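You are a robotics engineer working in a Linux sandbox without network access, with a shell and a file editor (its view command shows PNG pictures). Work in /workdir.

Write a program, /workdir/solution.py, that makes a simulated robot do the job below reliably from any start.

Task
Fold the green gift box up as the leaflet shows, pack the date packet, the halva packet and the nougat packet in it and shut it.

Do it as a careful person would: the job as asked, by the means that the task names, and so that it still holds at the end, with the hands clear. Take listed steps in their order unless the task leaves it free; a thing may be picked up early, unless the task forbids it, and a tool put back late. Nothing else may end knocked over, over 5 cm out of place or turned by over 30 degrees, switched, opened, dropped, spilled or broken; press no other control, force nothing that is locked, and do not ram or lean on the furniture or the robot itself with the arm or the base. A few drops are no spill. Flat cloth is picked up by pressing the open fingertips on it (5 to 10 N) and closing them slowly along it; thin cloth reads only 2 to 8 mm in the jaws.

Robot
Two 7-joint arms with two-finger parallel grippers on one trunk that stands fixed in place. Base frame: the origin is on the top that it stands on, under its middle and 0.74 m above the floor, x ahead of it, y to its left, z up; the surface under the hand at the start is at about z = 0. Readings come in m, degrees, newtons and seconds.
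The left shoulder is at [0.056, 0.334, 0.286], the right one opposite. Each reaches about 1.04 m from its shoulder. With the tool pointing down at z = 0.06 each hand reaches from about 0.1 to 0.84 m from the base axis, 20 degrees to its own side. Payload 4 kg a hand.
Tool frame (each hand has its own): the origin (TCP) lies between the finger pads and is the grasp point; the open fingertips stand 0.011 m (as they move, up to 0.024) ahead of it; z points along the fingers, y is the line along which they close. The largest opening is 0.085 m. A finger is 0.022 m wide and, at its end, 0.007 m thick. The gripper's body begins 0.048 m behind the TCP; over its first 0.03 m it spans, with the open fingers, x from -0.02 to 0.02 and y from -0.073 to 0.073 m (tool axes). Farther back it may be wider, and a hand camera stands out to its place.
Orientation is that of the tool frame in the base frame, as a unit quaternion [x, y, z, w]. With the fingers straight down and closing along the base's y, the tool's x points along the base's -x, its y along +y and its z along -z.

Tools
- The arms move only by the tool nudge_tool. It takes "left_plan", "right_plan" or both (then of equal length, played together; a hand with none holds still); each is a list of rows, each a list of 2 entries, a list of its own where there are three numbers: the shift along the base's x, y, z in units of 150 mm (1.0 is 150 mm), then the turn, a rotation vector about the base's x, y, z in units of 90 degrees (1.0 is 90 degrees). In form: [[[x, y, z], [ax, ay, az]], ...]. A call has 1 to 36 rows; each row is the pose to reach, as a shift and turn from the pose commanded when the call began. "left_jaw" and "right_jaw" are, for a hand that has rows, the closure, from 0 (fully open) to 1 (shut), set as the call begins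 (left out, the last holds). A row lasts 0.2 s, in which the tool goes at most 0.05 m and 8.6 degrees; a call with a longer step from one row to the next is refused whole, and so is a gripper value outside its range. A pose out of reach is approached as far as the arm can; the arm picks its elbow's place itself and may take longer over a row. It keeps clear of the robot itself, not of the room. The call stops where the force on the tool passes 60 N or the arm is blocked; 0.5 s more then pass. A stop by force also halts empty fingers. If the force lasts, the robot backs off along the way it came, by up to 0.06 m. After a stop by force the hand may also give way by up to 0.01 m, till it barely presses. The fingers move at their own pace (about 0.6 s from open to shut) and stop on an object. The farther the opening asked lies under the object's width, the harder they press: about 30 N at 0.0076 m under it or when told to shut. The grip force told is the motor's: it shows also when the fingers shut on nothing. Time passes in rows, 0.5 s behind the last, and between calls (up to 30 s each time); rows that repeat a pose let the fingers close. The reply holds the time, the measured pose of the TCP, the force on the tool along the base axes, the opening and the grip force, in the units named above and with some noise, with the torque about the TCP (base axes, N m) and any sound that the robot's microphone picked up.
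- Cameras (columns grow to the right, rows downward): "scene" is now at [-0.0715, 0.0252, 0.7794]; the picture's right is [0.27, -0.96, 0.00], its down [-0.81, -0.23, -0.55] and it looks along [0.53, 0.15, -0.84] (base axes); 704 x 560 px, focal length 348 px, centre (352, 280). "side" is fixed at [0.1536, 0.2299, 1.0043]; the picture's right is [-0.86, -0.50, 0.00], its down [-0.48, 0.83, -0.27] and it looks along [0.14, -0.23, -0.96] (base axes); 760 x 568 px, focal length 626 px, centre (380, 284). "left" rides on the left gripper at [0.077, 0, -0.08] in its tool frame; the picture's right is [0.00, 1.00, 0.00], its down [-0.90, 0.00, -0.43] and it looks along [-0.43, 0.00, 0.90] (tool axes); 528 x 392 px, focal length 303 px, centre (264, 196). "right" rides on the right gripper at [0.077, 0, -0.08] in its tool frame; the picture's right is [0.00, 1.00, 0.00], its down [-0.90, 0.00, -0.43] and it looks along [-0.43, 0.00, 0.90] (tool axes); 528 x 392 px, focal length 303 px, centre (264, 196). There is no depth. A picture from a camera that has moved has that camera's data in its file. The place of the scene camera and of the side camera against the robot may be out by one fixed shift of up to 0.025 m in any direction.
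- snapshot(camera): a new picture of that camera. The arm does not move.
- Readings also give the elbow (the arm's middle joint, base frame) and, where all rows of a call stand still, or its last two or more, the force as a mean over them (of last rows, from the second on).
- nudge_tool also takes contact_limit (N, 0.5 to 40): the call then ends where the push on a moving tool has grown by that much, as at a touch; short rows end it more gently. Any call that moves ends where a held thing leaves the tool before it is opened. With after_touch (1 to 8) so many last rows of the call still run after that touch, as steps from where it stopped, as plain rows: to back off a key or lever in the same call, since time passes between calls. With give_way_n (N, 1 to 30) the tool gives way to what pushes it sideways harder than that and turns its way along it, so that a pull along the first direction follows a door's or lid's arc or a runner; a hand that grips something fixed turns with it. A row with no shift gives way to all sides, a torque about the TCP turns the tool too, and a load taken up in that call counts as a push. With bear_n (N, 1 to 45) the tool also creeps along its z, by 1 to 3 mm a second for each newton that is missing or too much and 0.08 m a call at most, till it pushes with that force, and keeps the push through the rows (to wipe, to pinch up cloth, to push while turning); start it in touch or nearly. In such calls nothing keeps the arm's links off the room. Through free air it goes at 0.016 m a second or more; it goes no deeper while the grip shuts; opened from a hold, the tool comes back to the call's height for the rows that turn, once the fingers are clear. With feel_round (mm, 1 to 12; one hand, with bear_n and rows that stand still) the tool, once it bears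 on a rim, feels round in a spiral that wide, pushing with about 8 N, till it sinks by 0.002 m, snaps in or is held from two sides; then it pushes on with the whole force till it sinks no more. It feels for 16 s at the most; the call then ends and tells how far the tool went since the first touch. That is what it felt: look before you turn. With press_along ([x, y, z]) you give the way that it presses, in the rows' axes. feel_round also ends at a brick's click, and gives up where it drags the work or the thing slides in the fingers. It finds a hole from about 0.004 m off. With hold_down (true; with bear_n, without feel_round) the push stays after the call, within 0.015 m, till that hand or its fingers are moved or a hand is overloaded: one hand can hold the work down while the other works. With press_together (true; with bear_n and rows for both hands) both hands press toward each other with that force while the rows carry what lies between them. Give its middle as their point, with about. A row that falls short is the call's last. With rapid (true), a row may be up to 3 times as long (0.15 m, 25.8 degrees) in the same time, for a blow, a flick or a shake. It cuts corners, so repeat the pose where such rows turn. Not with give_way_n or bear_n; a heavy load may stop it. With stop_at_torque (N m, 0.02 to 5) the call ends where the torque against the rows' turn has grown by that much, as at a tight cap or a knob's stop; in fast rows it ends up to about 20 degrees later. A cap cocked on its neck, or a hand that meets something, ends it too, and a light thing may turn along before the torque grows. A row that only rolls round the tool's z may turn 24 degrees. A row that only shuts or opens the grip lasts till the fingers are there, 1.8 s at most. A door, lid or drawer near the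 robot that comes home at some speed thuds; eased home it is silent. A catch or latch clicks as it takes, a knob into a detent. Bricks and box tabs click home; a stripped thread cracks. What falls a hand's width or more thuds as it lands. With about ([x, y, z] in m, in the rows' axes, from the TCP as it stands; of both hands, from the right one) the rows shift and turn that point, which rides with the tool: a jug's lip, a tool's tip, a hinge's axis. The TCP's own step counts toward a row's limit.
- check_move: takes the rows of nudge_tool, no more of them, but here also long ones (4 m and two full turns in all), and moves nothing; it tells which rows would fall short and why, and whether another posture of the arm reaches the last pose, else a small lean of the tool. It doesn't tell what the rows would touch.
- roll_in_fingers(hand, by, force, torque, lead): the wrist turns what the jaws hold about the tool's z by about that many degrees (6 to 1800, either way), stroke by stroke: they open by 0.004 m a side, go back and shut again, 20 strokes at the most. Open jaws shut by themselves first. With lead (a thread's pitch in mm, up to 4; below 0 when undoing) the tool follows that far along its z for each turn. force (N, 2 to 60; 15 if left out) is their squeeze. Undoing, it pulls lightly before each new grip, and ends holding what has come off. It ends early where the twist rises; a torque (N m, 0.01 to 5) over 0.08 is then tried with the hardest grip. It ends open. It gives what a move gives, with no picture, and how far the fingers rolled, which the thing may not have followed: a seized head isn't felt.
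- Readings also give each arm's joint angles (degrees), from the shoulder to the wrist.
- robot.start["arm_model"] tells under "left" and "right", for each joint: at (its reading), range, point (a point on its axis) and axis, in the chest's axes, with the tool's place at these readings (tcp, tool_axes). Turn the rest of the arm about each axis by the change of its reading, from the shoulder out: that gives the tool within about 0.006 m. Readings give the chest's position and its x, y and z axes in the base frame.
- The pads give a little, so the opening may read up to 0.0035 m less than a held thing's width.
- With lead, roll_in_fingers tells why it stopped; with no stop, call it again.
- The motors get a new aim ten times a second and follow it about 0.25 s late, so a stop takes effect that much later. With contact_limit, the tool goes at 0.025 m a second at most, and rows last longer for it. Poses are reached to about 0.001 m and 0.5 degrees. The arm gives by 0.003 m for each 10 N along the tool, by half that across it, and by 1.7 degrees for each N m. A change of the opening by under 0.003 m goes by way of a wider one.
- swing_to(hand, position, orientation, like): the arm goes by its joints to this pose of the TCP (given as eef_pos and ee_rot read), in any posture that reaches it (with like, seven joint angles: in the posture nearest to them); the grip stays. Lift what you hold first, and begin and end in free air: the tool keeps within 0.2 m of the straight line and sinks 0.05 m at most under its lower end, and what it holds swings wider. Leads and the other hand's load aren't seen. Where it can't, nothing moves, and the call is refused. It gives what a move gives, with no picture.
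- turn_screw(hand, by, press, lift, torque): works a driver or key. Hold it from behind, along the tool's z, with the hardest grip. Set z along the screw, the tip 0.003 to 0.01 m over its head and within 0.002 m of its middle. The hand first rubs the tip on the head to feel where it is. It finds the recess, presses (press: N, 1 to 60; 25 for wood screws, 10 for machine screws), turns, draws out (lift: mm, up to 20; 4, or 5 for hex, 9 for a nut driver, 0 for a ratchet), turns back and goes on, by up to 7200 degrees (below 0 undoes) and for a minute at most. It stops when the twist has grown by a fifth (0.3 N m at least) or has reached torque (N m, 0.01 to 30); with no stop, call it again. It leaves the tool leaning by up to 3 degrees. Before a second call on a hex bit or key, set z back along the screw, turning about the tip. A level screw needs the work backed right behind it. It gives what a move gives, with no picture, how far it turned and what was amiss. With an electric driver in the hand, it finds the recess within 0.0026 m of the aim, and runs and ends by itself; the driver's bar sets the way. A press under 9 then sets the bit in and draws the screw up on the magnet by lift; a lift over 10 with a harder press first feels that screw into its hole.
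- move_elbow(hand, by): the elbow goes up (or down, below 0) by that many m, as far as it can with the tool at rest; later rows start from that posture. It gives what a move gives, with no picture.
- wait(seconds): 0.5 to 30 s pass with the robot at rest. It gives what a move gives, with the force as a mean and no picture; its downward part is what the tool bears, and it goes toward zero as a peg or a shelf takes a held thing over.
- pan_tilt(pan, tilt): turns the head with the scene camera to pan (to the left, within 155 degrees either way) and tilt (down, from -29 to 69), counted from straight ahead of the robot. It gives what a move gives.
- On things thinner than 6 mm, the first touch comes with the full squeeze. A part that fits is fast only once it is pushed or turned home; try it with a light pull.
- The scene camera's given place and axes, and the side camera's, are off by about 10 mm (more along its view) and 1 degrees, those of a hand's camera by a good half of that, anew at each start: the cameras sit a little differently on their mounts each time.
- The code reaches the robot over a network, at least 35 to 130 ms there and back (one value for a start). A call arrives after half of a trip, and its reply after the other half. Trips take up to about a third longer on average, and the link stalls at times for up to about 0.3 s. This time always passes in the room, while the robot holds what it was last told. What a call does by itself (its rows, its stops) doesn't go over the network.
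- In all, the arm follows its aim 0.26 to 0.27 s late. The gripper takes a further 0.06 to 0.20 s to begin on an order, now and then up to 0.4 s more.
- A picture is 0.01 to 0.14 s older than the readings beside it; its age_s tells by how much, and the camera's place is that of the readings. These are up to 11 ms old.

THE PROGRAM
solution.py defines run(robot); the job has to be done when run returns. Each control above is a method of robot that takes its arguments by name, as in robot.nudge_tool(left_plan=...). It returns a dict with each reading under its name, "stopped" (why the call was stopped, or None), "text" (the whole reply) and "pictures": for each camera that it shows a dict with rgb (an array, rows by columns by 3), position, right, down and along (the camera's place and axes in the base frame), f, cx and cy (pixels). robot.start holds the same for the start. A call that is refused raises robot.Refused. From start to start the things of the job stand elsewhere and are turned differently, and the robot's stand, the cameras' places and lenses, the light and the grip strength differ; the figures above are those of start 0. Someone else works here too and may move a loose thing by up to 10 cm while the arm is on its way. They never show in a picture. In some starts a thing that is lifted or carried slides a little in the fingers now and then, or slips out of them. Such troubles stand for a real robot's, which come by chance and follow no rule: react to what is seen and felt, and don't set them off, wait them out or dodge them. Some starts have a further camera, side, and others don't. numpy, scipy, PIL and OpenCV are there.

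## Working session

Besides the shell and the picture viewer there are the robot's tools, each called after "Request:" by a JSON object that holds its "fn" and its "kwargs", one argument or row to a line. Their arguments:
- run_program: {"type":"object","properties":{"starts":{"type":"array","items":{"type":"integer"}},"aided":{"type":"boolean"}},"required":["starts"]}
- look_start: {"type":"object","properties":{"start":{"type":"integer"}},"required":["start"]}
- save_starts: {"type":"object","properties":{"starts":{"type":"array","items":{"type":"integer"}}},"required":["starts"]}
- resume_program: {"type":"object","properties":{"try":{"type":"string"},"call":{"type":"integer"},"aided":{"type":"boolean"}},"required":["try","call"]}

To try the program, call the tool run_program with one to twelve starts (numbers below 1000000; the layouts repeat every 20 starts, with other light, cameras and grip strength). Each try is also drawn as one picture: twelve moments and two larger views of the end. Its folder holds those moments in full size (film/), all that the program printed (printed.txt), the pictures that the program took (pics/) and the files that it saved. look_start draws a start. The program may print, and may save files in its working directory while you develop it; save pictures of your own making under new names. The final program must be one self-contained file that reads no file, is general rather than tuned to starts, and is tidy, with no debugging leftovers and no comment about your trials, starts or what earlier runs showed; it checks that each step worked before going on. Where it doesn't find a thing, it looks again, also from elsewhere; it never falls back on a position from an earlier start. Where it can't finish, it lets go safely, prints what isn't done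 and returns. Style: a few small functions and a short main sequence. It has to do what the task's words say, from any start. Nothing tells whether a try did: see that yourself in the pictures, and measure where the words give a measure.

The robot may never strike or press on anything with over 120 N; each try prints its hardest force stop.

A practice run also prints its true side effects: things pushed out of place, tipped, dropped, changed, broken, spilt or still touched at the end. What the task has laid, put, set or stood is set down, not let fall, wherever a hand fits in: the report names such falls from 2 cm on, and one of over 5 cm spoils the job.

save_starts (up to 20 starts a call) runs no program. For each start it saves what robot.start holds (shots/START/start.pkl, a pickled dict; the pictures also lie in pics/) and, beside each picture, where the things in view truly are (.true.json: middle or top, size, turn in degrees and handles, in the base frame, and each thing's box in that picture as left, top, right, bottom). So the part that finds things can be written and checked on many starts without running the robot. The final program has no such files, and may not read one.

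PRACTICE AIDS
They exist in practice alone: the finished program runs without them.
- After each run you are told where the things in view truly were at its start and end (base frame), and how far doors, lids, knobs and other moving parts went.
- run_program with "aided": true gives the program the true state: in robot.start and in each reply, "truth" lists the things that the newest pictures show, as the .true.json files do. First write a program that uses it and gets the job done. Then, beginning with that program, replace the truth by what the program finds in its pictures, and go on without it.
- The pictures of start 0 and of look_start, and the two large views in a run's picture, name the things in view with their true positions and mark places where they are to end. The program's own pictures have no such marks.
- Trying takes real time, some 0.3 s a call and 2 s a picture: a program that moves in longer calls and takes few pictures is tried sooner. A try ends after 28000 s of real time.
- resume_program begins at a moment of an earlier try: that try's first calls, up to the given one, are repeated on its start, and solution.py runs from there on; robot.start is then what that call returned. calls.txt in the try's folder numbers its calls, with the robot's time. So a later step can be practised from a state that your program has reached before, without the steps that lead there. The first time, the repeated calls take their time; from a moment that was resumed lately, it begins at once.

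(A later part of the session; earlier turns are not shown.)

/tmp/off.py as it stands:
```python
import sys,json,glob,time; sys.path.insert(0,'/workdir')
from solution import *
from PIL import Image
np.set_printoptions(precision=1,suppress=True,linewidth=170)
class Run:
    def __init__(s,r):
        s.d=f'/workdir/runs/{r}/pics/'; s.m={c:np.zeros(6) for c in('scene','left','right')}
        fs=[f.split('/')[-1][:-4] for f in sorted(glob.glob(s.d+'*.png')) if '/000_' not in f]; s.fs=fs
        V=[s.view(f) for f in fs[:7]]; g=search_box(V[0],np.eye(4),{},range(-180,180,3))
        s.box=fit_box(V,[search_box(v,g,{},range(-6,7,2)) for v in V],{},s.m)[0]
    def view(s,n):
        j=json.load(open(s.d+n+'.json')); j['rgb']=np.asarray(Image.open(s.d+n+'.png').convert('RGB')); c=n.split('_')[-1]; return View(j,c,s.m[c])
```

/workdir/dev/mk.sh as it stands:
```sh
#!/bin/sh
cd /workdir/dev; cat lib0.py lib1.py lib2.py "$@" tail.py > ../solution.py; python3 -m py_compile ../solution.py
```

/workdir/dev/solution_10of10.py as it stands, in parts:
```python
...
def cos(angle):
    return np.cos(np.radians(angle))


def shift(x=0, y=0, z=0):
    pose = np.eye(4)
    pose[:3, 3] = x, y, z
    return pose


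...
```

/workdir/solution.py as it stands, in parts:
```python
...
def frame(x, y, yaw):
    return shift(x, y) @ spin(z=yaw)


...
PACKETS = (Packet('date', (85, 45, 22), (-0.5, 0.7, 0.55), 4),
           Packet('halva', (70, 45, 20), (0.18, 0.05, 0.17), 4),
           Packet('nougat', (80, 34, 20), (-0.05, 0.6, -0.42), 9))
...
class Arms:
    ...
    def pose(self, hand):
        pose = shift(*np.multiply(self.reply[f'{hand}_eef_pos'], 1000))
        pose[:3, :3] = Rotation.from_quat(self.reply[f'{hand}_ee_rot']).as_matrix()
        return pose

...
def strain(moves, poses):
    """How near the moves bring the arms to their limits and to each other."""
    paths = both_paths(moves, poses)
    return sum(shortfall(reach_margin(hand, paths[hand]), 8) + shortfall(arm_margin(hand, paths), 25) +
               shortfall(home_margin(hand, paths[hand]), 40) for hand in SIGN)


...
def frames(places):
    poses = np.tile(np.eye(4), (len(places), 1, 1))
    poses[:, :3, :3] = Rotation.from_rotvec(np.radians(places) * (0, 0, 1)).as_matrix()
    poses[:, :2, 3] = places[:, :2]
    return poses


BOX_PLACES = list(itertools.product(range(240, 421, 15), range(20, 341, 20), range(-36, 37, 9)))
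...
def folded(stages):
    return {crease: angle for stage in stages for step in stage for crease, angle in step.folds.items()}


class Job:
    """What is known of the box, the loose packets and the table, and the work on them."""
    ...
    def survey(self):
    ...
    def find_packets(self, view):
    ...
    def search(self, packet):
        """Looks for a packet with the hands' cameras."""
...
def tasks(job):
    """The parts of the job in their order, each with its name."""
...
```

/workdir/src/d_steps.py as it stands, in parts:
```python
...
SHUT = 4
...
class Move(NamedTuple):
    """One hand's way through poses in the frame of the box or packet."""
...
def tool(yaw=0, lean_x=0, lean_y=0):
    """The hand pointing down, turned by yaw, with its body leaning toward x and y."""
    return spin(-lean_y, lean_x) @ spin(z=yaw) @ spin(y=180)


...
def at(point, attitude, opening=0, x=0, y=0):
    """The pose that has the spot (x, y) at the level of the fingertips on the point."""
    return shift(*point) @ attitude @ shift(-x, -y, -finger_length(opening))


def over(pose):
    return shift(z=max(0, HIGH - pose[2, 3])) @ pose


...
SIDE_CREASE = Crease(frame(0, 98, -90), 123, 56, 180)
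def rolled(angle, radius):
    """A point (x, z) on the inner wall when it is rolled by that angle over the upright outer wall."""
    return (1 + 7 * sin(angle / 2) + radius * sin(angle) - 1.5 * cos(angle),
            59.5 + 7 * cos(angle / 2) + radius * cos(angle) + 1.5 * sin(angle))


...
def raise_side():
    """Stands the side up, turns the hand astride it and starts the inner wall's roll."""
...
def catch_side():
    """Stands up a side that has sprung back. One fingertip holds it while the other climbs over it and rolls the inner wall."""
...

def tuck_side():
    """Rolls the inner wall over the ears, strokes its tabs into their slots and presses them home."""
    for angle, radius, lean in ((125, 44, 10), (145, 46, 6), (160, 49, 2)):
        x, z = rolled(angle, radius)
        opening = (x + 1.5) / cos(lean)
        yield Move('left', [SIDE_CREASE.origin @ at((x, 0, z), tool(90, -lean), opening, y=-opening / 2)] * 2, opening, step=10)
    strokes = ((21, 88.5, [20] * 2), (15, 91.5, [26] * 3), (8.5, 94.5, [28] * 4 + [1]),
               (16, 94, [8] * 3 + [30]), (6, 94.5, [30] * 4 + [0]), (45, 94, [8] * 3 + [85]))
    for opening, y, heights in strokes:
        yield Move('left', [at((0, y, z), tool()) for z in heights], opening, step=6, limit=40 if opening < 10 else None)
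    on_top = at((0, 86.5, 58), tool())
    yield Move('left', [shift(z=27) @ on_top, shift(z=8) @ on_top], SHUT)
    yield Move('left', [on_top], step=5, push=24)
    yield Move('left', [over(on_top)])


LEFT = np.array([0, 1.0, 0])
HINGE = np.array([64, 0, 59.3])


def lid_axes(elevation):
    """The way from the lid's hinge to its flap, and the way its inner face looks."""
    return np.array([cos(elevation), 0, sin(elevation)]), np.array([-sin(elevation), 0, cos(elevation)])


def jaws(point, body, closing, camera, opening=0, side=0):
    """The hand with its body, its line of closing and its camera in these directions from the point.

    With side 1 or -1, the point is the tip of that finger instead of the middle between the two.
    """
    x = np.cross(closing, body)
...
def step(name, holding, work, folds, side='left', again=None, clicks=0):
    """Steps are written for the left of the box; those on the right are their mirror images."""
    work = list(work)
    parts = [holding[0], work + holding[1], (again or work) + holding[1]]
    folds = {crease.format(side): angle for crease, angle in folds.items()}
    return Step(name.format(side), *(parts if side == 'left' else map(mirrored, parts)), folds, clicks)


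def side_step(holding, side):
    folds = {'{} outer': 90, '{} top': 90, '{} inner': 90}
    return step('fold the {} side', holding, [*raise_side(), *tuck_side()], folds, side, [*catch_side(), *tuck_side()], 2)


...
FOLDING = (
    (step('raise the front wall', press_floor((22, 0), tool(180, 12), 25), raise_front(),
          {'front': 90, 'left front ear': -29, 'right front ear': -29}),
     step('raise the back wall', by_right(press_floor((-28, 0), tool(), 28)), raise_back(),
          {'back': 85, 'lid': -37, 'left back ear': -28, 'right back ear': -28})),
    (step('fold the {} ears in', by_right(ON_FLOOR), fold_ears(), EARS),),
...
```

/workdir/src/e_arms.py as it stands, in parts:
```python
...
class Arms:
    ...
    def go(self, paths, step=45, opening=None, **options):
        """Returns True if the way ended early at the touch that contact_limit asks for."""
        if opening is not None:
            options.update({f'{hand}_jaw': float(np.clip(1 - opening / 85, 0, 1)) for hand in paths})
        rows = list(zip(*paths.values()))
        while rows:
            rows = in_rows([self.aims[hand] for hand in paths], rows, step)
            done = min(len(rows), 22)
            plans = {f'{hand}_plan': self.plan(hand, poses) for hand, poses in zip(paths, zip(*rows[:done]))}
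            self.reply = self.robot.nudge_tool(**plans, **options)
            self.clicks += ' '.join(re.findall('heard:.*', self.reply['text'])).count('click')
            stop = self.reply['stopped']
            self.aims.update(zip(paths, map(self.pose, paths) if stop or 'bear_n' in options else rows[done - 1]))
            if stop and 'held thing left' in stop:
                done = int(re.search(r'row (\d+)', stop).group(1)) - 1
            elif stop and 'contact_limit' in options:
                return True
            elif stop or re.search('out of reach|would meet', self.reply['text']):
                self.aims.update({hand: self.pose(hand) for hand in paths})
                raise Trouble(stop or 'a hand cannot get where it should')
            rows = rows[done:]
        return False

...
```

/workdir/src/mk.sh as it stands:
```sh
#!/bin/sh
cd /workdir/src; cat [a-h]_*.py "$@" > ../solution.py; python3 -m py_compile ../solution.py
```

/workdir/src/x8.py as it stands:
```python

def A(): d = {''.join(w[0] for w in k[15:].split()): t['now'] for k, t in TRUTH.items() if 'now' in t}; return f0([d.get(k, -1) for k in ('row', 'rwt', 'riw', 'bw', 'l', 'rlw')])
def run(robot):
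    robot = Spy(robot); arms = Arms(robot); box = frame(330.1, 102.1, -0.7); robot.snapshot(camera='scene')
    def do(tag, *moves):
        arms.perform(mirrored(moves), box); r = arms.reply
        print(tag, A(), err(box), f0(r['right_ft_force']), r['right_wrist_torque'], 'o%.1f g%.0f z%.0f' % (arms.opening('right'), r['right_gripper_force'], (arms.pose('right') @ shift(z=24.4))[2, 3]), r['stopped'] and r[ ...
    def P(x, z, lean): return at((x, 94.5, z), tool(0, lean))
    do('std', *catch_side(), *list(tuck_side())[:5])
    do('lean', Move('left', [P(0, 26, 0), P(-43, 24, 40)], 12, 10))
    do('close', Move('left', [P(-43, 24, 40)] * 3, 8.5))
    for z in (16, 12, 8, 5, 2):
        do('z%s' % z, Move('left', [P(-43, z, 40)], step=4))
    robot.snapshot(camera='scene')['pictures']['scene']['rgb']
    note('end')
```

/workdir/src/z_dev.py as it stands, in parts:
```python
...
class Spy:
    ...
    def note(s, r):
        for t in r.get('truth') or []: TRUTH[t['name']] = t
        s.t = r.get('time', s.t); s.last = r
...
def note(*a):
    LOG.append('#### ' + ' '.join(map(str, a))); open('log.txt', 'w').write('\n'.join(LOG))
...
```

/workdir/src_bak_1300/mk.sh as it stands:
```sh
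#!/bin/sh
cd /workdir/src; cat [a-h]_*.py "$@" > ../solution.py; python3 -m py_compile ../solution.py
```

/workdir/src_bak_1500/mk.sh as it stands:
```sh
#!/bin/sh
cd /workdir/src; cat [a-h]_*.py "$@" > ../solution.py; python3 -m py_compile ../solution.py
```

```bash
cd /workdir; cp -r src src_bak_1750; python3 - <<'E'
p='src/d_steps.py'; s=open(p).read()
a=s.index('def tuck_side():'); b=s.index('LEFT = np.array')
s=s[:a]+'''def tuck_side():
    """Rolls the inner wall over the ears and strokes its tabs into their slots."""
    for angle, radius, lean in ((125, 44, 10), (145, 46, 6), (160, 49, 2)):
        x, z = rolled(angle, radius)
        opening = (x + 1.5) / cos(lean)
        yield Move('left', [SIDE_CREASE.origin @ at((x, 0, z), tool(90, -lean), opening, y=-opening / 2)] * 2, opening, step=10)
    strokes = ((21, 88.5, [20] * 2), (15, 91.5, [26] * 3), (8.5, 94.5, [28] * 4 + [1]),
               (16, 94, [8] * 3 + [30]), (6, 94.5, [30] * 4 + [0]))
    for opening, y, heights in strokes:
        yield Move('left', [at((0, y, z), tool()) for z in heights], opening, step=6, limit=40 if opening < 10 else None)


def bear_on_side():
    """The fingers keep the tabs over their slots while the hand leans over and presses the side's top with its body."""
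    upright, leaning = at((0, 94.5, 26), tool()), at((-43, 94.5, 26), tool(0, 42))
    yield Move('left', [shift(z=-18) @ upright] * 3 + [upright, leaning], 13, 10)
    yield Move('left', [leaning] * 3 + [shift(z=-14) @ leaning], 8.5, 6, push=40)
    yield Move('left', [shift(z=-10) @ leaning] * 2 + [leaning, upright], 14, 10)


def press_side():
    """Lets go of the side and presses its tabs home from above."""
    yield Move('left', [at((0, 94, z), tool()) for z in (8, 8, 8, 85)], 45, step=6)
    on_top = at((0, 86.5, 58), tool())
    yield Move('left', [shift(z=27) @ on_top, shift(z=8) @ on_top], SHUT)
    yield Move('left', [on_top], step=5, push=24)
    yield Move('left', [over(on_top)])


'''+s[b:]
old="""    return step('fold the {} side', holding, [*raise_side(), *tuck_side()], folds, side, [*catch_side(), *tuck_side()], 2)
"""
new="""    again = [*catch_side(), *tuck_side(), *bear_on_side(), *press_side()]
    return step('fold the {} side', holding, [*raise_side(), *tuck_side(), *press_side()], folds, side, again, 2)
"""
assert old in s
open(p,'w').write(s.replace(old,new))
s=open('src/x8.py').read()
i=s.index("    do('std'")
s=s[:i]+'''    do('std', *catch_side(), *tuck_side())
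    for k, m in enumerate([*bear_on_side(), *press_side()]): do(k, m)
    note('end')
'''
open('src/x8.py','w').write(s)
E
cd src; ./mk.sh z_dev.py x8.py
```

```text
(no output)
```

Request:
{"fn": "resume_program", "kwargs": {
  "try": "096_start231",
  "call": 206,
  "aided": true
}}

```text
start 231: the program ran to its end; ended at 594 s after 26 calls; force stops 0; side effects: gift box is still touched; picture: runs/105_start231/film.png
truly, at the start (base frame, m): green gift box middle [0.312, 0.048, 0.002], turned -87.0 degrees; date packet middle [0.45, 0.331, 0.011], turned -91.0 degrees; green gift box inside top [0.316, 0.048, 0.003], turned -87.0 degrees; halva packet middle [0.443, -0.114, 0.01], turned 66.0 degrees; nougat packet middle [0.071, -0.116, 0.01], turned 41.0 degrees; green gift box left lid wing middle [0.481, 0.166, 0.002], turned to 0.0 degrees (shut 90.0, open 0.0); green gift box left back ear middle [0.392, 0.174, 0.002], turned to 0.0 degrees (shut 90.0, open 0.0); green gift box left inner wall middle [0.301, 0.24, 0.002], turned to 0.0 degrees (shut 90.0, open 0.0); green gift box left wall top middle [0.303, 0.208, 0.002], turned to 0.0 degrees (shut 90.0, open 0.0); box leaflet middle [0.711, 0.099, 0.143], turned -90.0 degrees; green gift box left outer wall middle [0.305, 0.175, 0.002], turned to -0.0 degrees (shut 90.0, open 0.0); green gift box right back ear middle [0.405, -0.068, 0.002], turned to 0.0 degrees (shut 90.0, open 0.0); green gift box right lid wing middle [0.493, -0.051, 0.002], turned to 0.0 degrees (shut 90.0, open 0.0); brass thumb nut middle [0.495, -0.205, 0.007], turned 0.0 degrees; tea glass middle [0.42, -0.28, 0.038], turned 0.0 degrees; green gift box lid middle [0.486, 0.057, 0.002],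 turned to -0.0 degrees (shut 90.0, open 0.0)
truly, at the end (base frame, m): green gift box middle [0.33, 0.102, 0.002], turned -90.0 degrees; date packet middle [0.45, 0.331, 0.011], turned -91.0 degrees; green gift box inside top [0.334, 0.102, 0.003], turned -90.0 degrees; halva packet middle [0.089, 0.18, 0.01], turned 29.0 degrees; nougat packet middle [0.071, -0.116, 0.01], turned 41.0 degrees; green gift box left back ear middle [0.369, 0.197, 0.033], turned to 89.2 degrees (shut 90.0, open 0.0); green gift box left front ear middle [0.298, 0.197, 0.029], turned to 89.5 degrees (shut 90.0, open 0.0); green gift box left outer wall middle [0.332, 0.229, 0.002], turned to 0.7 degrees (shut 90.0, open 0.0); green gift box back wall middle [0.394, 0.101, 0.03], turned to 81.4 degrees (shut 90.0, open 0.0); green gift box front wall middle [0.271, 0.102, 0.03], turned to 89.9 degrees (shut 90.0, open 0.0); green gift box left wall top middle [0.332, 0.262, 0.002], turned to -0.0 degrees (shut 90.0, open 0.0); green gift box left inner wall middle [0.332, 0.294, 0.003], turned to -0.0 degrees (shut 90.0, open 0.0); green gift box left lid wing middle [0.443, 0.209, 0.098], turned to 0.0 degrees (shut 90.0, open 0.0); green gift box lid middle [0.441, 0.101, 0.097], turned to -40.1 degrees (shut 90.0, open 0.0); green gift box right front ear middle [0.297, 0.007, 0.029], turned to 88.9 degrees (shut 90.0, open 0.0); green gift box right inner wall middle [0.33, -0.01, 0.062], turned to 70.2 degrees (shut 90.0, open 0.0)
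truly, parts that move: green gift box left lid wing turns from 90 (shut) to 0 (open) degrees: 0 at the start, 0 to 0 on the way, 0 at the end; green gift box left back ear turns from 90 (shut) to 0 (open) degrees: 0 at the start, 0 to 89.2 on the way, 89.2 at the end; green gift box left inner wall turns from 90 (shut) to 0 (open) degrees: 0 at the start, 0 to 0 on the way, -0 at the end; green gift box left wall top turns from 90 (shut) to 0 (open) degrees: 0 at the start, 0 to 0 on the way, -0 at the end; green gift box left outer wall turns from 90 (shut) to 0 (open) degrees: -0 at the start, -0 to 0.9 on the way, 0.7 at the end; green gift box right back ear turns from 90 (shut) to 0 (open) degrees: 0 at the start, 0 to 0 on the way, 0 at the end; green gift box right lid wing turns from 90 (shut) to 0 (open) degrees: 0 at the start, -1.3 to 0 on the way, -1.2 at the end; green gift box lid turns from 90 (shut) to 0 (open) degrees: -0 at the start, -40.2 to -0 on the way, -40.1 at the end
std (90 -1 113 83 -36 -0) (-0.1 -0.1 0.7) (-1 -8 19) [-0.28, 0.09, 0.04] o9.1 g16 z10 None 0
0 (90 -1 115 82 -36 -0) (-0.1 -0.1 -0.3) (-1 2 1) [0.05, 0.04, -0.03] o14.0 g1 z28 None 0
1 (90 -1 110 83 -40 -0) (-0.1 -0.1 -0.3) (-2 -10 40) [0.04, -1.37, -0.15] o10.4 g5 z13 None 0
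2 (90 -1 115 82 -40 -1) (-0.1 -0.1 0.7) (0 2 -1) [0.03, 0.0, -0.02] o14.4 g1 z9 None 0
3 (52 -1 70 81 -40 -1) (-0.1 -0.1 0.7) (-0 -0 -0) [-0.01, 0.01, 0.02] o45.5 g0 z68 None 0
4 (56 -1 74 82 -40 -1) (-0.1 -0.1 0.7) (-3 0 28) [-0.36, -0.19, -0.1] o12.5 g21 z62 None 0
5 (57 -1 75 83 -40 -1) (-0.1 -0.1 0.7) (-2 1 23) [-0.22, -0.19, 0.0] o11.7 g20 z61 None 0
6 (48 -1 70 81 -40 -1) (-0.1 -0.1 0.7) (0 0 0) [-0.01, 0.0, -0.03] o4.7 g0 z220 None 0
```

```bash
cd /workdir; cp dev/solution_v4.py solution.py
```

```text
(no output)
```

```bash
cd /workdir; python3 - <<'E'
s=open('src/x8.py').read()
i=s.index("    do('std'")
s=s[:i]+'''    do('std', *catch_side(), *tuck_side())
    do('lean', Move('left', [P(0, 8, 0)] * 3 + [P(0, 26, 0), P(-43, 24, 40.5)], 13, 10))
    for o in (8, 6.5):
        do('close', Move('left', [P(-43, 22, 40.5)] * 5, o))
        for z in (3, -3, -9):
            do('z%s' % z, Move('left', [P(-43, z, 40.5)], step=4))
        if arms.clicks: break
        do('open', Move('left', [P(-43, 10, 40.5)] * 3 + [P(-43, 22, 40.5)], 12))
    note('end')
'''
open('src/x8.py','w').write(s)
E
cd src; ./mk.sh z_dev.py x8.py
```

```text
(no output)
```

Request:
{"fn": "resume_program", "kwargs": {
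  "try": "096_start231",
  "call": 206,
  "aided": true
}}

```text
start 231: the program ran to its end; ended at 581 s after 21 calls; force stops 0; side effects: gift box is still touched; gift box lid is still touched; gift box right dust is still touched; gift box right side is still touched; gift box right roll is still touched; picture: runs/106_start231/film.png
truly, at the start (base frame, m): green gift box middle [0.312, 0.048, 0.002], turned -87.0 degrees; date packet middle [0.45, 0.331, 0.011], turned -91.0 degrees; green gift box inside top [0.316, 0.048, 0.003], turned -87.0 degrees; halva packet middle [0.443, -0.114, 0.01], turned 66.0 degrees; nougat packet middle [0.071, -0.116, 0.01], turned 41.0 degrees; green gift box left lid wing middle [0.481, 0.166, 0.002], turned to 0.0 degrees (shut 90.0, open 0.0); green gift box left back ear middle [0.392, 0.174, 0.002], turned to 0.0 degrees (shut 90.0, open 0.0); green gift box left inner wall middle [0.301, 0.24, 0.002], turned to 0.0 degrees (shut 90.0, open 0.0); green gift box left wall top middle [0.303, 0.208, 0.002], turned to 0.0 degrees (shut 90.0, open 0.0); box leaflet middle [0.711, 0.099, 0.143], turned -90.0 degrees; green gift box left outer wall middle [0.305, 0.175, 0.002], turned to -0.0 degrees (shut 90.0, open 0.0); green gift box right back ear middle [0.405, -0.068, 0.002], turned to 0.0 degrees (shut 90.0, open 0.0); green gift box right lid wing middle [0.493, -0.051, 0.002], turned to 0.0 degrees (shut 90.0, open 0.0); brass thumb nut middle [0.495, -0.205, 0.007], turned 0.0 degrees; tea glass middle [0.42, -0.28, 0.038], turned 0.0 degrees; green gift box lid middle [0.486, 0.057, 0.002], turned to -0.0 degrees (shut 90.0, open 0.0)
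truly, at the end (base frame, m): green gift box middle [0.33, 0.102, 0.002], turned -91.0 degrees; date packet middle [0.45, 0.331, 0.011], turned -91.0 degrees; green gift box inside top [0.334, 0.102, 0.003], turned -91.0 degrees; halva packet middle [0.089, 0.18, 0.01], turned 29.0 degrees; nougat packet middle [0.071, -0.116, 0.01], turned 41.0 degrees; green gift box right front ear middle [0.296, 0.007, 0.029], turned to 89.7 degrees (shut 90.0, open 0.0); green gift box right inner wall middle [0.329, 0.011, 0.032], turned to 99.7 degrees (shut 90.0, open 0.0); green gift box right outer wall middle [0.329, 0.004, 0.031], turned to 90.2 degrees (shut 90.0, open 0.0); green gift box right wall top middle [0.329, 0.007, 0.06], turned to 79.9 degrees (shut 90.0, open 0.0); green gift box left back ear middle [0.367, 0.197, 0.032], turned to 89.2 degrees (shut 90.0, open 0.0); green gift box left front ear middle [0.298, 0.197, 0.029], turned to 89.5 degrees (shut 90.0, open 0.0); green gift box left outer wall middle [0.332, 0.229, 0.002], turned to 0.8 degrees (shut 90.0, open 0.0); green gift box back wall middle [0.393, 0.101, 0.03], turned to 83.3 degrees (shut 90.0, open 0.0); green gift box front wall middle [0.271, 0.103, 0.03], turned to 89.9 degrees (shut 90.0, open 0.0); green gift box left wall top middle [0.332, 0.262, 0.002], turned to -0.0 degrees (shut 90.0, open 0.0); green gift box left lid wing middle [0.439, 0.209, 0.1], turned to 0.0 degrees (shut 90.0, open 0.0)
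truly, parts that move: green gift box left lid wing turns from 90 (shut) to 0 (open) degrees: 0 at the start, 0 to 0 on the way, 0 at the end; green gift box left back ear turns from 90 (shut) to 0 (open) degrees: 0 at the start, 0 to 89.2 on the way, 89.2 at the end; green gift box left inner wall turns from 90 (shut) to 0 (open) degrees: 0 at the start, 0 to 0 on the way, -0 at the end; green gift box left wall top turns from 90 (shut) to 0 (open) degrees: 0 at the start, 0 to 0 on the way, -0 at the end; green gift box left outer wall turns from 90 (shut) to 0 (open) degrees: -0 at the start, -0 to 0.9 on the way, 0.8 at the end; green gift box right back ear turns from 90 (shut) to 0 (open) degrees: 0 at the start, 0 to 0 on the way, 0 at the end; green gift box right lid wing turns from 90 (shut) to 0 (open) degrees: 0 at the start, 0 to 0 on the way, -0 at the end; green gift box lid turns from 90 (shut) to 0 (open) degrees: -0 at the start, -39.3 to -0 on the way, -39.3 at the end
std (90 -1 113 83 -36 -0) (-0.1 -0.1 0.7) (-1 -8 19) [-0.28, 0.09, 0.04] o9.1 g16 z10 None 0
lean (90 -1 114 82 -36 -0) (-0.1 -0.1 -0.3) (1 1 0) [0.01, -0.01, 0.05] o13.7 g0 z26 None 0
close (90 -1 118 82 -36 -0) (-0.1 -0.1 -0.3) (-1 -2 5) [-0.07, 0.06, 0.03] o9.2 g5 z26 None 0
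z3 (90 -1 112 83 -36 -0) (-0.1 -0.1 -0.3) (1 -6 22) [-0.15, -0.45, 0.13] o9.2 g5 z14 None 0
z-3 (90 -1 108 83 -36 -0) (-0.1 -0.1 -0.3) (1 -8 30) [-0.2, -0.77, 0.15] o9.7 g6 z13 None 0
z-9 (90 -1 100 83 -39 -0) (-0.1 -0.1 -0.3) (-2 -11 43) [-0.24, -1.27, 0.11] o9.7 g7 z11 None 2
```

```bash
cd /workdir; cp dev/solution_v4.py solution.py
```

```text
(no output)
```

```bash
cd /workdir; python3 - <<'E'
p='src/d_steps.py'; s=open(p).read()
a=s.index('def bear_on_side():'); b=s.index('def press_side')
s=s[:a]+'''def bear_on_side():
    """The fingers keep the tabs over their slots while the hand leans over and presses the side's top with its body."""
    low, high = (at((0, 94.5, z), tool()) for z in (8, 26))
    clear, pressing = (at((-45, 94.5, z), tool(0, 40.5)) for z in (23, -9))
    yield Move('left', [low] * 3 + [high, clear], 13, 10)
    yield Move('left', [clear] * 5 + [pressing], 8, 3)
    yield Move('left', [pressing] * 4 + [clear, high], 13, 10)


'''+s[b:]
open(p,'w').write(s)
E
cd src; ./mk.sh; cd ..; cp solution.py dev/solution_v5.py; python3 - <<'E'
exec(open('/tmp/off.py').read())
import pickle,base64,zlib
r=Run('096_start231')
j=Job.__new__(Job); j.folds,j.shape,j.packets,j.set_aside={}, {}, {p.name:p for p in PACKETS}, {}
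class D:
    def go_home(s,**k): pass
    def view(s): return r.view('034_scene')
j.arms=j.eyes=D()
import solution; solution.calibrate=lambda *a: r.box
j.survey()
folds=folded(FOLDING[:2]); folds.update(FOLDING[2][0].folds)
j.folds=folds; j.shape={**folds,**{k:45 for k in FOLDING[2][1].folds}}; j.box=frame(330.1,102.1,-0.7)
j.packets['halva']=j.packets['halva']._replace(pose=frame(89,180,29)); j.find_packets(r.view('234_scene'))
j.set_aside={'halva':j.packets['halva'].pose[:2,3]}
st={k:v for k,v in j.__dict__.items() if k not in('arms','eyes','packets')}
blob=base64.b64encode(zlib.compress(pickle.dumps((st,r.m,{k:p.pose for k,p in j.packets.items()}))))
open('src/x8.py','w').write('''
def run(robot):
    import base64, zlib
    robot = Spy(robot); job = Job(robot)
    st, job.eyes.mounts, poses = pickle.loads(zlib.decompress(base64.b64decode(%r)))
    job.__dict__.update(st); job.packets = {k: p._replace(pose=poses[k]) for k, p in job.packets.items()}
    todo = list(tasks(job))
    for name, task in todo[[n for n, _ in todo].index('fold the right side'):]:
        task(); print(name, robot.n, job.arms.clicks)
        if name == 'fold the flap': break
'''%blob)
P=frames(np.array(BOX_PLACES,float))
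for stp in (FOLDING[2][1],FOLDING[3][0]):
    a=strain(stp.hold+stp.work,P); b=strain(stp.hold+stp.again,P)
    print(stp.name,(a<.3).sum(),(b<.3).sum(),((a<.3)&(b<.3)).sum())
E
cd src; ./mk.sh z_dev.py x8.py
```

```text
fold the right side 882 880 694
fold the left side 528 368 218
```

Request:
{"fn": "resume_program", "kwargs": {
  "try": "096_start231",
  "call": 201,
  "aided": true
}}

```text
start 231: the program ran to its end; ended at 928 s after 195 calls; force stops 0; side effects: none; picture: runs/107_start231/film.png
truly, at the start (base frame, m): green gift box middle [0.312, 0.048, 0.002], turned -87.0 degrees; date packet middle [0.45, 0.331, 0.011], turned -91.0 degrees; green gift box inside top [0.316, 0.048, 0.003], turned -87.0 degrees; halva packet middle [0.443, -0.114, 0.01], turned 66.0 degrees; nougat packet middle [0.071, -0.116, 0.01], turned 41.0 degrees; green gift box left lid wing middle [0.481, 0.166, 0.002], turned to 0.0 degrees (shut 90.0, open 0.0); green gift box left back ear middle [0.392, 0.174, 0.002], turned to 0.0 degrees (shut 90.0, open 0.0); green gift box left inner wall middle [0.301, 0.24, 0.002], turned to 0.0 degrees (shut 90.0, open 0.0); green gift box left wall top middle [0.303, 0.208, 0.002], turned to 0.0 degrees (shut 90.0, open 0.0); box leaflet middle [0.711, 0.099, 0.143], turned -90.0 degrees; green gift box left outer wall middle [0.305, 0.175, 0.002], turned to -0.0 degrees (shut 90.0, open 0.0); green gift box right back ear middle [0.405, -0.068, 0.002], turned to 0.0 degrees (shut 90.0, open 0.0); green gift box right lid wing middle [0.493, -0.051, 0.002], turned to 0.0 degrees (shut 90.0, open 0.0); brass thumb nut middle [0.495, -0.205, 0.007], turned 0.0 degrees; tea glass middle [0.42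, -0.28, 0.038], turned 0.0 degrees; green gift box lid middle [0.486, 0.057, 0.002], turned to -0.0 degrees (shut 90.0, open 0.0)
truly, at the end (base frame, m): green gift box middle [0.33, 0.036, 0.002], turned -99.0 degrees; date packet middle [0.45, 0.331, 0.011], turned -91.0 degrees; green gift box inside top [0.334, 0.036, 0.003], turned -99.0 degrees; halva packet middle [0.089, 0.18, 0.01], turned 29.0 degrees; nougat packet middle [0.071, -0.116, 0.01], turned 41.0 degrees; tea glass middle [0.42, -0.28, 0.038], turned 0.0 degrees; green gift box right lid wing middle [0.399, -0.062, 0.119], turned to 92.1 degrees (shut 90.0, open 0.0); wooden handle bar middle [0.335, -0.2, 0.007], turned 0.0 degrees; tea glass middle [0.422, -0.36, 0.038], turned 0.0 degrees; green gift box right wall top middle [0.315, -0.058, 0.06], turned to 88.9 degrees (shut 90.0, open 0.0); tea glass middle [0.5, -0.285, 0.038], turned 0.0 degrees; wooden tea carrier middle [0.29, -0.405, 0.065], turned -90.0 degrees; green gift box right back ear middle [0.35, -0.063, 0.031], turned to 89.5 degrees (shut 90.0, open 0.0); green gift box right outer wall middle [0.314, -0.061, 0.031], turned to 89.5 degrees (shut 90.0, open 0.0); green gift box right inner wall middle [0.315, -0.054, 0.031], turned to 90.4 degrees (shut 90.0, open 0.0); brass thumb nut middle [0.495, -0.205, 0.007], turned 0.0 degrees
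truly, parts that move: green gift box left lid wing turns from 90 (shut) to 0 (open) degrees: 0 at the start, -0.4 to 155.2 on the way, 91.8 at the end; green gift box left back ear turns from 90 (shut) to 0 (open) degrees: 0 at the start, 0 to 93 on the way, 89.5 at the end; green gift box left inner wall turns from 90 (shut) to 0 (open) degrees: 0 at the start, 0 to 98.3 on the way, 87.9 at the end; green gift box left wall top turns from 90 (shut) to 0 (open) degrees: 0 at the start, 0 to 97.7 on the way, 91.4 at the end; green gift box left outer wall turns from 90 (shut) to 0 (open) degrees: -0 at the start, -0 to 90.4 on the way, 89.5 at the end; green gift box right back ear turns from 90 (shut) to 0 (open) degrees: 0 at the start, 0 to 90.3 on the way, 89.5 at the end; green gift box right lid wing turns from 90 (shut) to 0 (open) degrees: 0 at the start, 0 to 155 on the way, 92.1 at the end; green gift box lid turns from 90 (shut) to 0 (open) degrees: -0 at the start, -47 to -0 on the way, -33 at the end
fold the right side 81 2
123 t767 left side: (330 40 -9) e(0.1 2.5 0.8) liw=86 low=90 lwt=94 (1 7 13) c4 
fold the left side 123 4
fold the left wing 149 4
fold the right wing 176 4
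195 t928 flap: (330 34 -10) e(-0.1 1.9 0.5) tf=52 (4 7 7) c4 
fold the flap 195 4
```

```bash
cd /workdir; cp dev/solution_v4.py solution.py
```

```text
(no output)
```

```bash
cd /workdir; python3 - <<'E'
import re
for l in open('runs/107_start231/log.txt').read().split('\n')[:88]:
    if l.startswith('#'): print(l[:100]); continue
    f=re.search(r'right_ft_force: \[(.*?)\]',l); o=re.search(r'right_opening: ([\d.]+)',l); h=re.search(r'heard:[^;]*',l)
    if f and (abs(float(f.group(1).split(',')[2]))>24 or h): print(l.split('|')[0][:70], f.group(1), o.group(1), h and h.group(0)[:60])
E
cd src; ./mk.sh; cd ..; cmp solution.py dev/solution_v5.py; diff dev/solution_v4.py solution.py
```

```text
21 nudge_tool t=575.6 {'right_jaw': 0.9058823529411765}  0.1, -0.8, 1.3 0.0098 heard: click, click
69 nudge_tool t=653.8 {'right_jaw': 0.9058823529411765}  -9.3, -11.5, 50.9 0.0099 None
#### attempt
#### 81 t678 right side: (331 99 -0) e(-0.4 2.7 0.2) bw=85 fw=88 l=-36 lbe=89 lfe=89 rbe=90 rfe=90 r
528c528
<     """Rolls the inner wall over the ears, strokes its tabs into their slots and presses them home."""
---
>     """Rolls the inner wall over the ears and strokes its tabs into their slots."""
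534c534
<                (16, 94, [8] * 3 + [30]), (6, 94.5, [30] * 4 + [0]), (45, 94, [8] * 3 + [85]))
---
>                (16, 94, [8] * 3 + [30]), (6, 94.5, [30] * 4 + [0]))
536a537,550
> 
> 
> def bear_on_side():
>     """The fingers keep the tabs over their slots while the hand leans over and presses the side's top with its body."""
>     low, high = (at((0, 94.5, z), tool()) for z in (8, 26))
>     clear, pressing = (at((-45, 94.5, z), tool(0, 40.5)) for z in (23, -9))
>     yield Move('left', [low] * 3 + [high, clear], 13, 10)
>     yield Move('left', [clear] * 5 + [pressing], 8, 3)
>     yield Move('left', [pressing] * 4 + [clear, high], 13, 10)
> 
> 
> def press_side():
>     """Lets go of the side and presses its tabs home from above."""
>     yield Move('left', [at((0, 94, z), tool()) for z in (8, 8, 8, 85)], 45, step=6)
713c727,728
<     return step('fold the {} side', holding, [*raise_side(), *tuck_side()], folds, side, [*catch_side(), *tuck_side()], 2)
---
>     again = [*catch_side(), *tuck_side(), *bear_on_side(), *press_side()]
>     return step('fold the {} side', holding, [*raise_side(), *tuck_side(), *press_side()], folds, side, again, 2)
```

```bash
cd /workdir; python3 - <<'E'
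import re
L=open('runs/107_start231/log.txt').read().split('\n')
for l in L[:88]:
    if l.startswith('#'): print(l[:60]); continue
    n=int(l.split()[0])
    if n<14 or (26<n<62 and n%8) or n>76: continue
    f=re.search(r'right_ft_force: \[(.*?)\]',l); o=re.search(r'right_opening: ([\d.]+)',l); p=re.search(r'right_eef_pos: \[(.*?)\]',l); h=re.search(r'[Ss]topped[^;]*',l)
    if f: print(l.split('|')[0][:46], f.group(1), o.group(1), p.group(1).split(',')[2], h and h.group(0)[:90])
E
```

```text
14 nudge_tool t=556.9 {'right_jaw': 0.75294117 -0.1, -0.5, -1.2 0.022  0.044 None
15 nudge_tool t=558.5 {'right_jaw': 0.82352941 1.2, 1.9, -0.7 0.018  0.0501 stopped in row 4 (right hand): the held thing left the tool
16 nudge_tool t=559.3 {'right_jaw': 0.82352941 -1.2, 1.7, 1.0 0.0155  0.0491 None
17 nudge_tool t=561.8 {'contact_limit': 40, 'r 0.0, 1.5, 8.3 0.0095  0.0271 None
18 nudge_tool t=564.1 {'right_jaw': 0.81176470 -1.5, 1.8, -0.6 0.0164  0.053 None
19 nudge_tool t=567.6 {'contact_limit': 40, 'r -1.2, -3.1, 15.7 0.0094  0.0312 None
20 nudge_tool t=571.1 {'right_jaw': 0.84705882 1.7, 0.1, 0.8 0.013  0.0412 None
21 nudge_tool t=575.6 {'right_jaw': 0.90588235 0.1, -0.8, 1.3 0.0098  0.0299 stopped in row 16 (right hand): the held thing left the tool
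22 nudge_tool t=577.3 {'right_jaw': 0.90588235 0.5, -0.8, 1.5 0.0098  0.0303 stopped in row 6 (right hand): the held thing left the tool
23 nudge_tool t=578.8 {'right_jaw': 0.90588235 -0.9, -1.3, 2.4 0.0098  0.0303 stopped in row 5 (right hand): the held thing left the tool
24 nudge_tool t=580.5 {'right_jaw': 0.90588235 -0.1, -1.5, 2.5 0.0098  0.0302 stopped in row 6 (right hand): the held thing left the tool
25 nudge_tool t=582.6 {'right_jaw': 0.90588235 -1.3, -3.0, 2.7 0.0098  0.0298 stopped in row 8 (right hand): the held thing left the tool
26 nudge_tool t=584.0 {'right_jaw': 0.90588235 -1.1, -2.9, 2.1 0.0098  0.0301 stopped in row 5 (right hand): the held thing left the tool
32 nudge_tool t=593.8 {'right_jaw': 0.90588235 -1.2, -2.1, 0.8 0.0098  0.0296 stopped in row 6 (right hand): the held thing left the tool
40 nudge_tool t=606.7 {'right_jaw': 0.90588235 0.1, -2.8, 0.8 0.0098  0.0302 stopped in row 6 (right hand): the held thing left the tool
48 nudge_tool t=620.5 {'right_jaw': 0.90588235 -0.4, -1.4, 1.1 0.0098  0.0299 stopped in row 6 (right hand): the held thing left the tool
56 nudge_tool t=633.2 {'right_jaw': 0.90588235 -0.6, -1.9, 3.3 0.0098  0.0298 stopped in row 4 (right hand): the held thing left the tool
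62 nudge_tool t=642.7 {'right_jaw': 0.90588235 0.0, -3.0, 3.3 0.0098  0.0293 stopped in row 6 (right hand): the held thing left the tool
63 nudge_tool t=644.2 {'right_jaw': 0.90588235 -0.9, -3.1, 4.2 0.0098  0.0294 stopped in row 5 (right hand): the held thing left the tool
64 nudge_tool t=645.8 {'right_jaw': 0.90588235 -1.3, -2.1, 4.1 0.0098  0.0296 stopped in row 5 (right hand): the held thing left the tool
65 nudge_tool t=647.1 {'right_jaw': 0.90588235 -0.9, -2.4, 3.7 0.0098  0.0295 stopped in row 4 (right hand): the held thing left the tool
66 nudge_tool t=648.6 {'right_jaw': 0.90588235 -1.0, -1.3, 5.0 0.0098  0.0295 stopped in row 5 (right hand): the held thing left the tool
67 nudge_tool t=650.1 {'right_jaw': 0.90588235 -1.2, -2.9, 4.9 0.0098  0.0293 stopped in row 5 (right hand): the held thing left the tool
68 nudge_tool t=651.7 {'right_jaw': 0.90588235 -1.1, -2.6, 5.2 0.0098  0.0293 stopped in row 5 (right hand): the held thing left the tool
69 nudge_tool t=653.8 {'right_jaw': 0.90588235 -9.3, -11.5, 50.9 0.0099  0.0292 None
70 nudge_tool t=657.8 {'right_jaw': 0.84705882 -0.9, 0.0, -0.9 0.0128  0.0499 None
71 nudge_tool t=662.5 {'right_jaw': 0.47058823 0.8, 0.0, 0.7 0.0448  0.1086 None
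72 nudge_tool t=663.5 {'right_jaw': 0.95294117 0.6, 0.4, 0.5 0.004  0.0891 None
73 nudge_tool t=664.5 {}  -0.4, -0.1, 5.7 0.004  0.0844 None
74 nudge_tool t=666.4 {'bear_n': 24, 'hold_dow -3.5, -3.9, 23.1 0.0043  0.0827 None
75 nudge_tool t=667.8 {}  -0.2, 0.0, 0.3 0.0043  0.2328 None
76 nudge_tool t=669.7 {}  -0.2, -0.8, 0.6 0.0043  0.2332 None
#### attempt
#### 81 t678 right side: (331 99 -0) e(-0.4 2.7 0.2) bw=85 f
```

```bash
cd /workdir; python3 - <<'E'
import glob,collections
c=collections.Counter(); n=0
for f in sorted(glob.glob('runs/*/log.txt')):
    if f>'runs/096': continue
    n+=1; k=0
    for l in open(f):
        if 'held thing left' in l: k+=1
        elif k: c[k]+=1; k=0
print(n,c)
p='src/e_arms.py'; s=open(p).read()
for old,new in (("        rows = list(zip(*paths.values()))\n","        rows, slips = list(zip(*paths.values())), 0\n"),
 ("""            if stop and 'held thing left' in stop:
                done = int(re.search(r'row (\\d+)', stop).group(1)) - 1
""","""            if stop and 'held thing left' in stop and slips < 6:
                done, slips = int(re.search(r'row (\\d+)', stop).group(1)) - 1, slips + 1
""")):
    assert old in s; s=s.replace(old,new)
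open(p,'w').write(s)
p='src/d_steps.py'; s=open(p).read()
old="[clear] * 5 + [pressing], 8, 3)"; assert old in s
open(p,'w').write(s.replace(old,"[clear] * 5 + [pressing], 8, 3, limit=40)"))
E
cd src; ./mk.sh; cd ..; cp solution.py dev/solution_v5.py; python3 - <<'E'
import importlib.util, numpy as np
def load(p):
    s=importlib.util.spec_from_file_location('m',p); m=importlib.util.module_from_spec(s); s.loader.exec_module(m); return m
a,b=load('/workdir/dev/solution_v4.py'),load('/workdir/solution.py')
for x,y in zip(sum(a.FOLDING,()),sum(b.FOLDING,())):
    print(x.name,len(x.work)==len(y.work) and all(np.allclose(m.path,n.path) and m[2:]==n[2:] for m,n in zip(x.work,y.work)))
E
md5sum solution.py
```

```text
89 Counter({1: 440, 2: 4, 5: 3, 32: 1, 275: 1, 8: 1, 94: 1, 13: 1, 10: 1})
raise the front wall True
raise the back wall True
fold the left ears in True
fold the right ears in True
fold the right side True
fold the left side True
fold the left wing True
fold the right wing True
fold the flap True
0adfd117778781287f3937fb509e2b52  solution.py
```

```bash
cd /workdir; python3 - <<'E'
import glob,re
for f in sorted(glob.glob('runs/*/log.txt')):
    if f>'runs/096': continue
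    k=0; last=''; 
    for l in open(f):
        if 'held thing left' in l: k+=1; p=l
        else:
            if k>2: print(f[5:18],k,p.split('|')[0][:80],re.findall(r'opening: ([\d.]+)',p),re.findall(r'eef_pos: \[.*?, .*?, (.*?)\]',p),'after:',last[5:34].strip())
            k=0
            if l.startswith('#') and ':' in l: last=l
E
```

```text
044_start13/l 32 282 nudge_tool t=791.4 {'right_jaw': 0.8705882352941177}  ['0.0', '0.0515'] ['0.0278', '0.041'] after: 203 t639 right ears in: (330
044_start13/l 275 585 nudge_tool t=1172.6 {'right_jaw': 0.8705882352941177}  ['0.0', '0.0519'] ['0.0279', '0.0401'] after: 203 t639 right ears in: (330
053_start21/l 8 187 nudge_tool t=510.8 {'right_jaw': 0.9294117647058824}  ['0.0037', '0.0428'] ['0.0283', '0.047'] after: 132 t384 right ears in: (346
053_start21/l 94 303 nudge_tool t=673.7 {'right_jaw': 0.6755414047642179}  ['0.0034', '0.0517'] ['0.0279', '0.0438'] after: 132 t384 right ears in: (346
053_start21/l 5 314 nudge_tool t=695.5 {'right_jaw': 0.9294117647058824}  ['0.0034', '0.0432'] ['0.0279', '0.0465'] after: 132 t384 right ears in: (346
053_start22/l 5 228 nudge_tool t=609.2 {'right_jaw': 0.9294117647058824}  ['0.0015', '0.0477'] ['0.0284', '0.0452'] after: 147 t412 right ears in: (301
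053_start36/l 13 191 nudge_tool t=499.5 {'right_jaw': 0.9}  ['0.0004', '0.0351'] ['0.0282', '0.0476'] after: 135 t381 right ears in: (329
053_start36/l 10 203 nudge_tool t=520.6 {'right_jaw': 0.9294117647058824}  ['0.0004', '0.0353'] ['0.0282', '0.0489'] after: 135 t381 right ears in: (329
053_start36/l 5 237 nudge_tool t=597.7 {'right_jaw': 0.9294117647058824}  ['0.0007', '0.0352'] ['0.0282', '0.0484'] after: 135 t381 right ears in: (329
```

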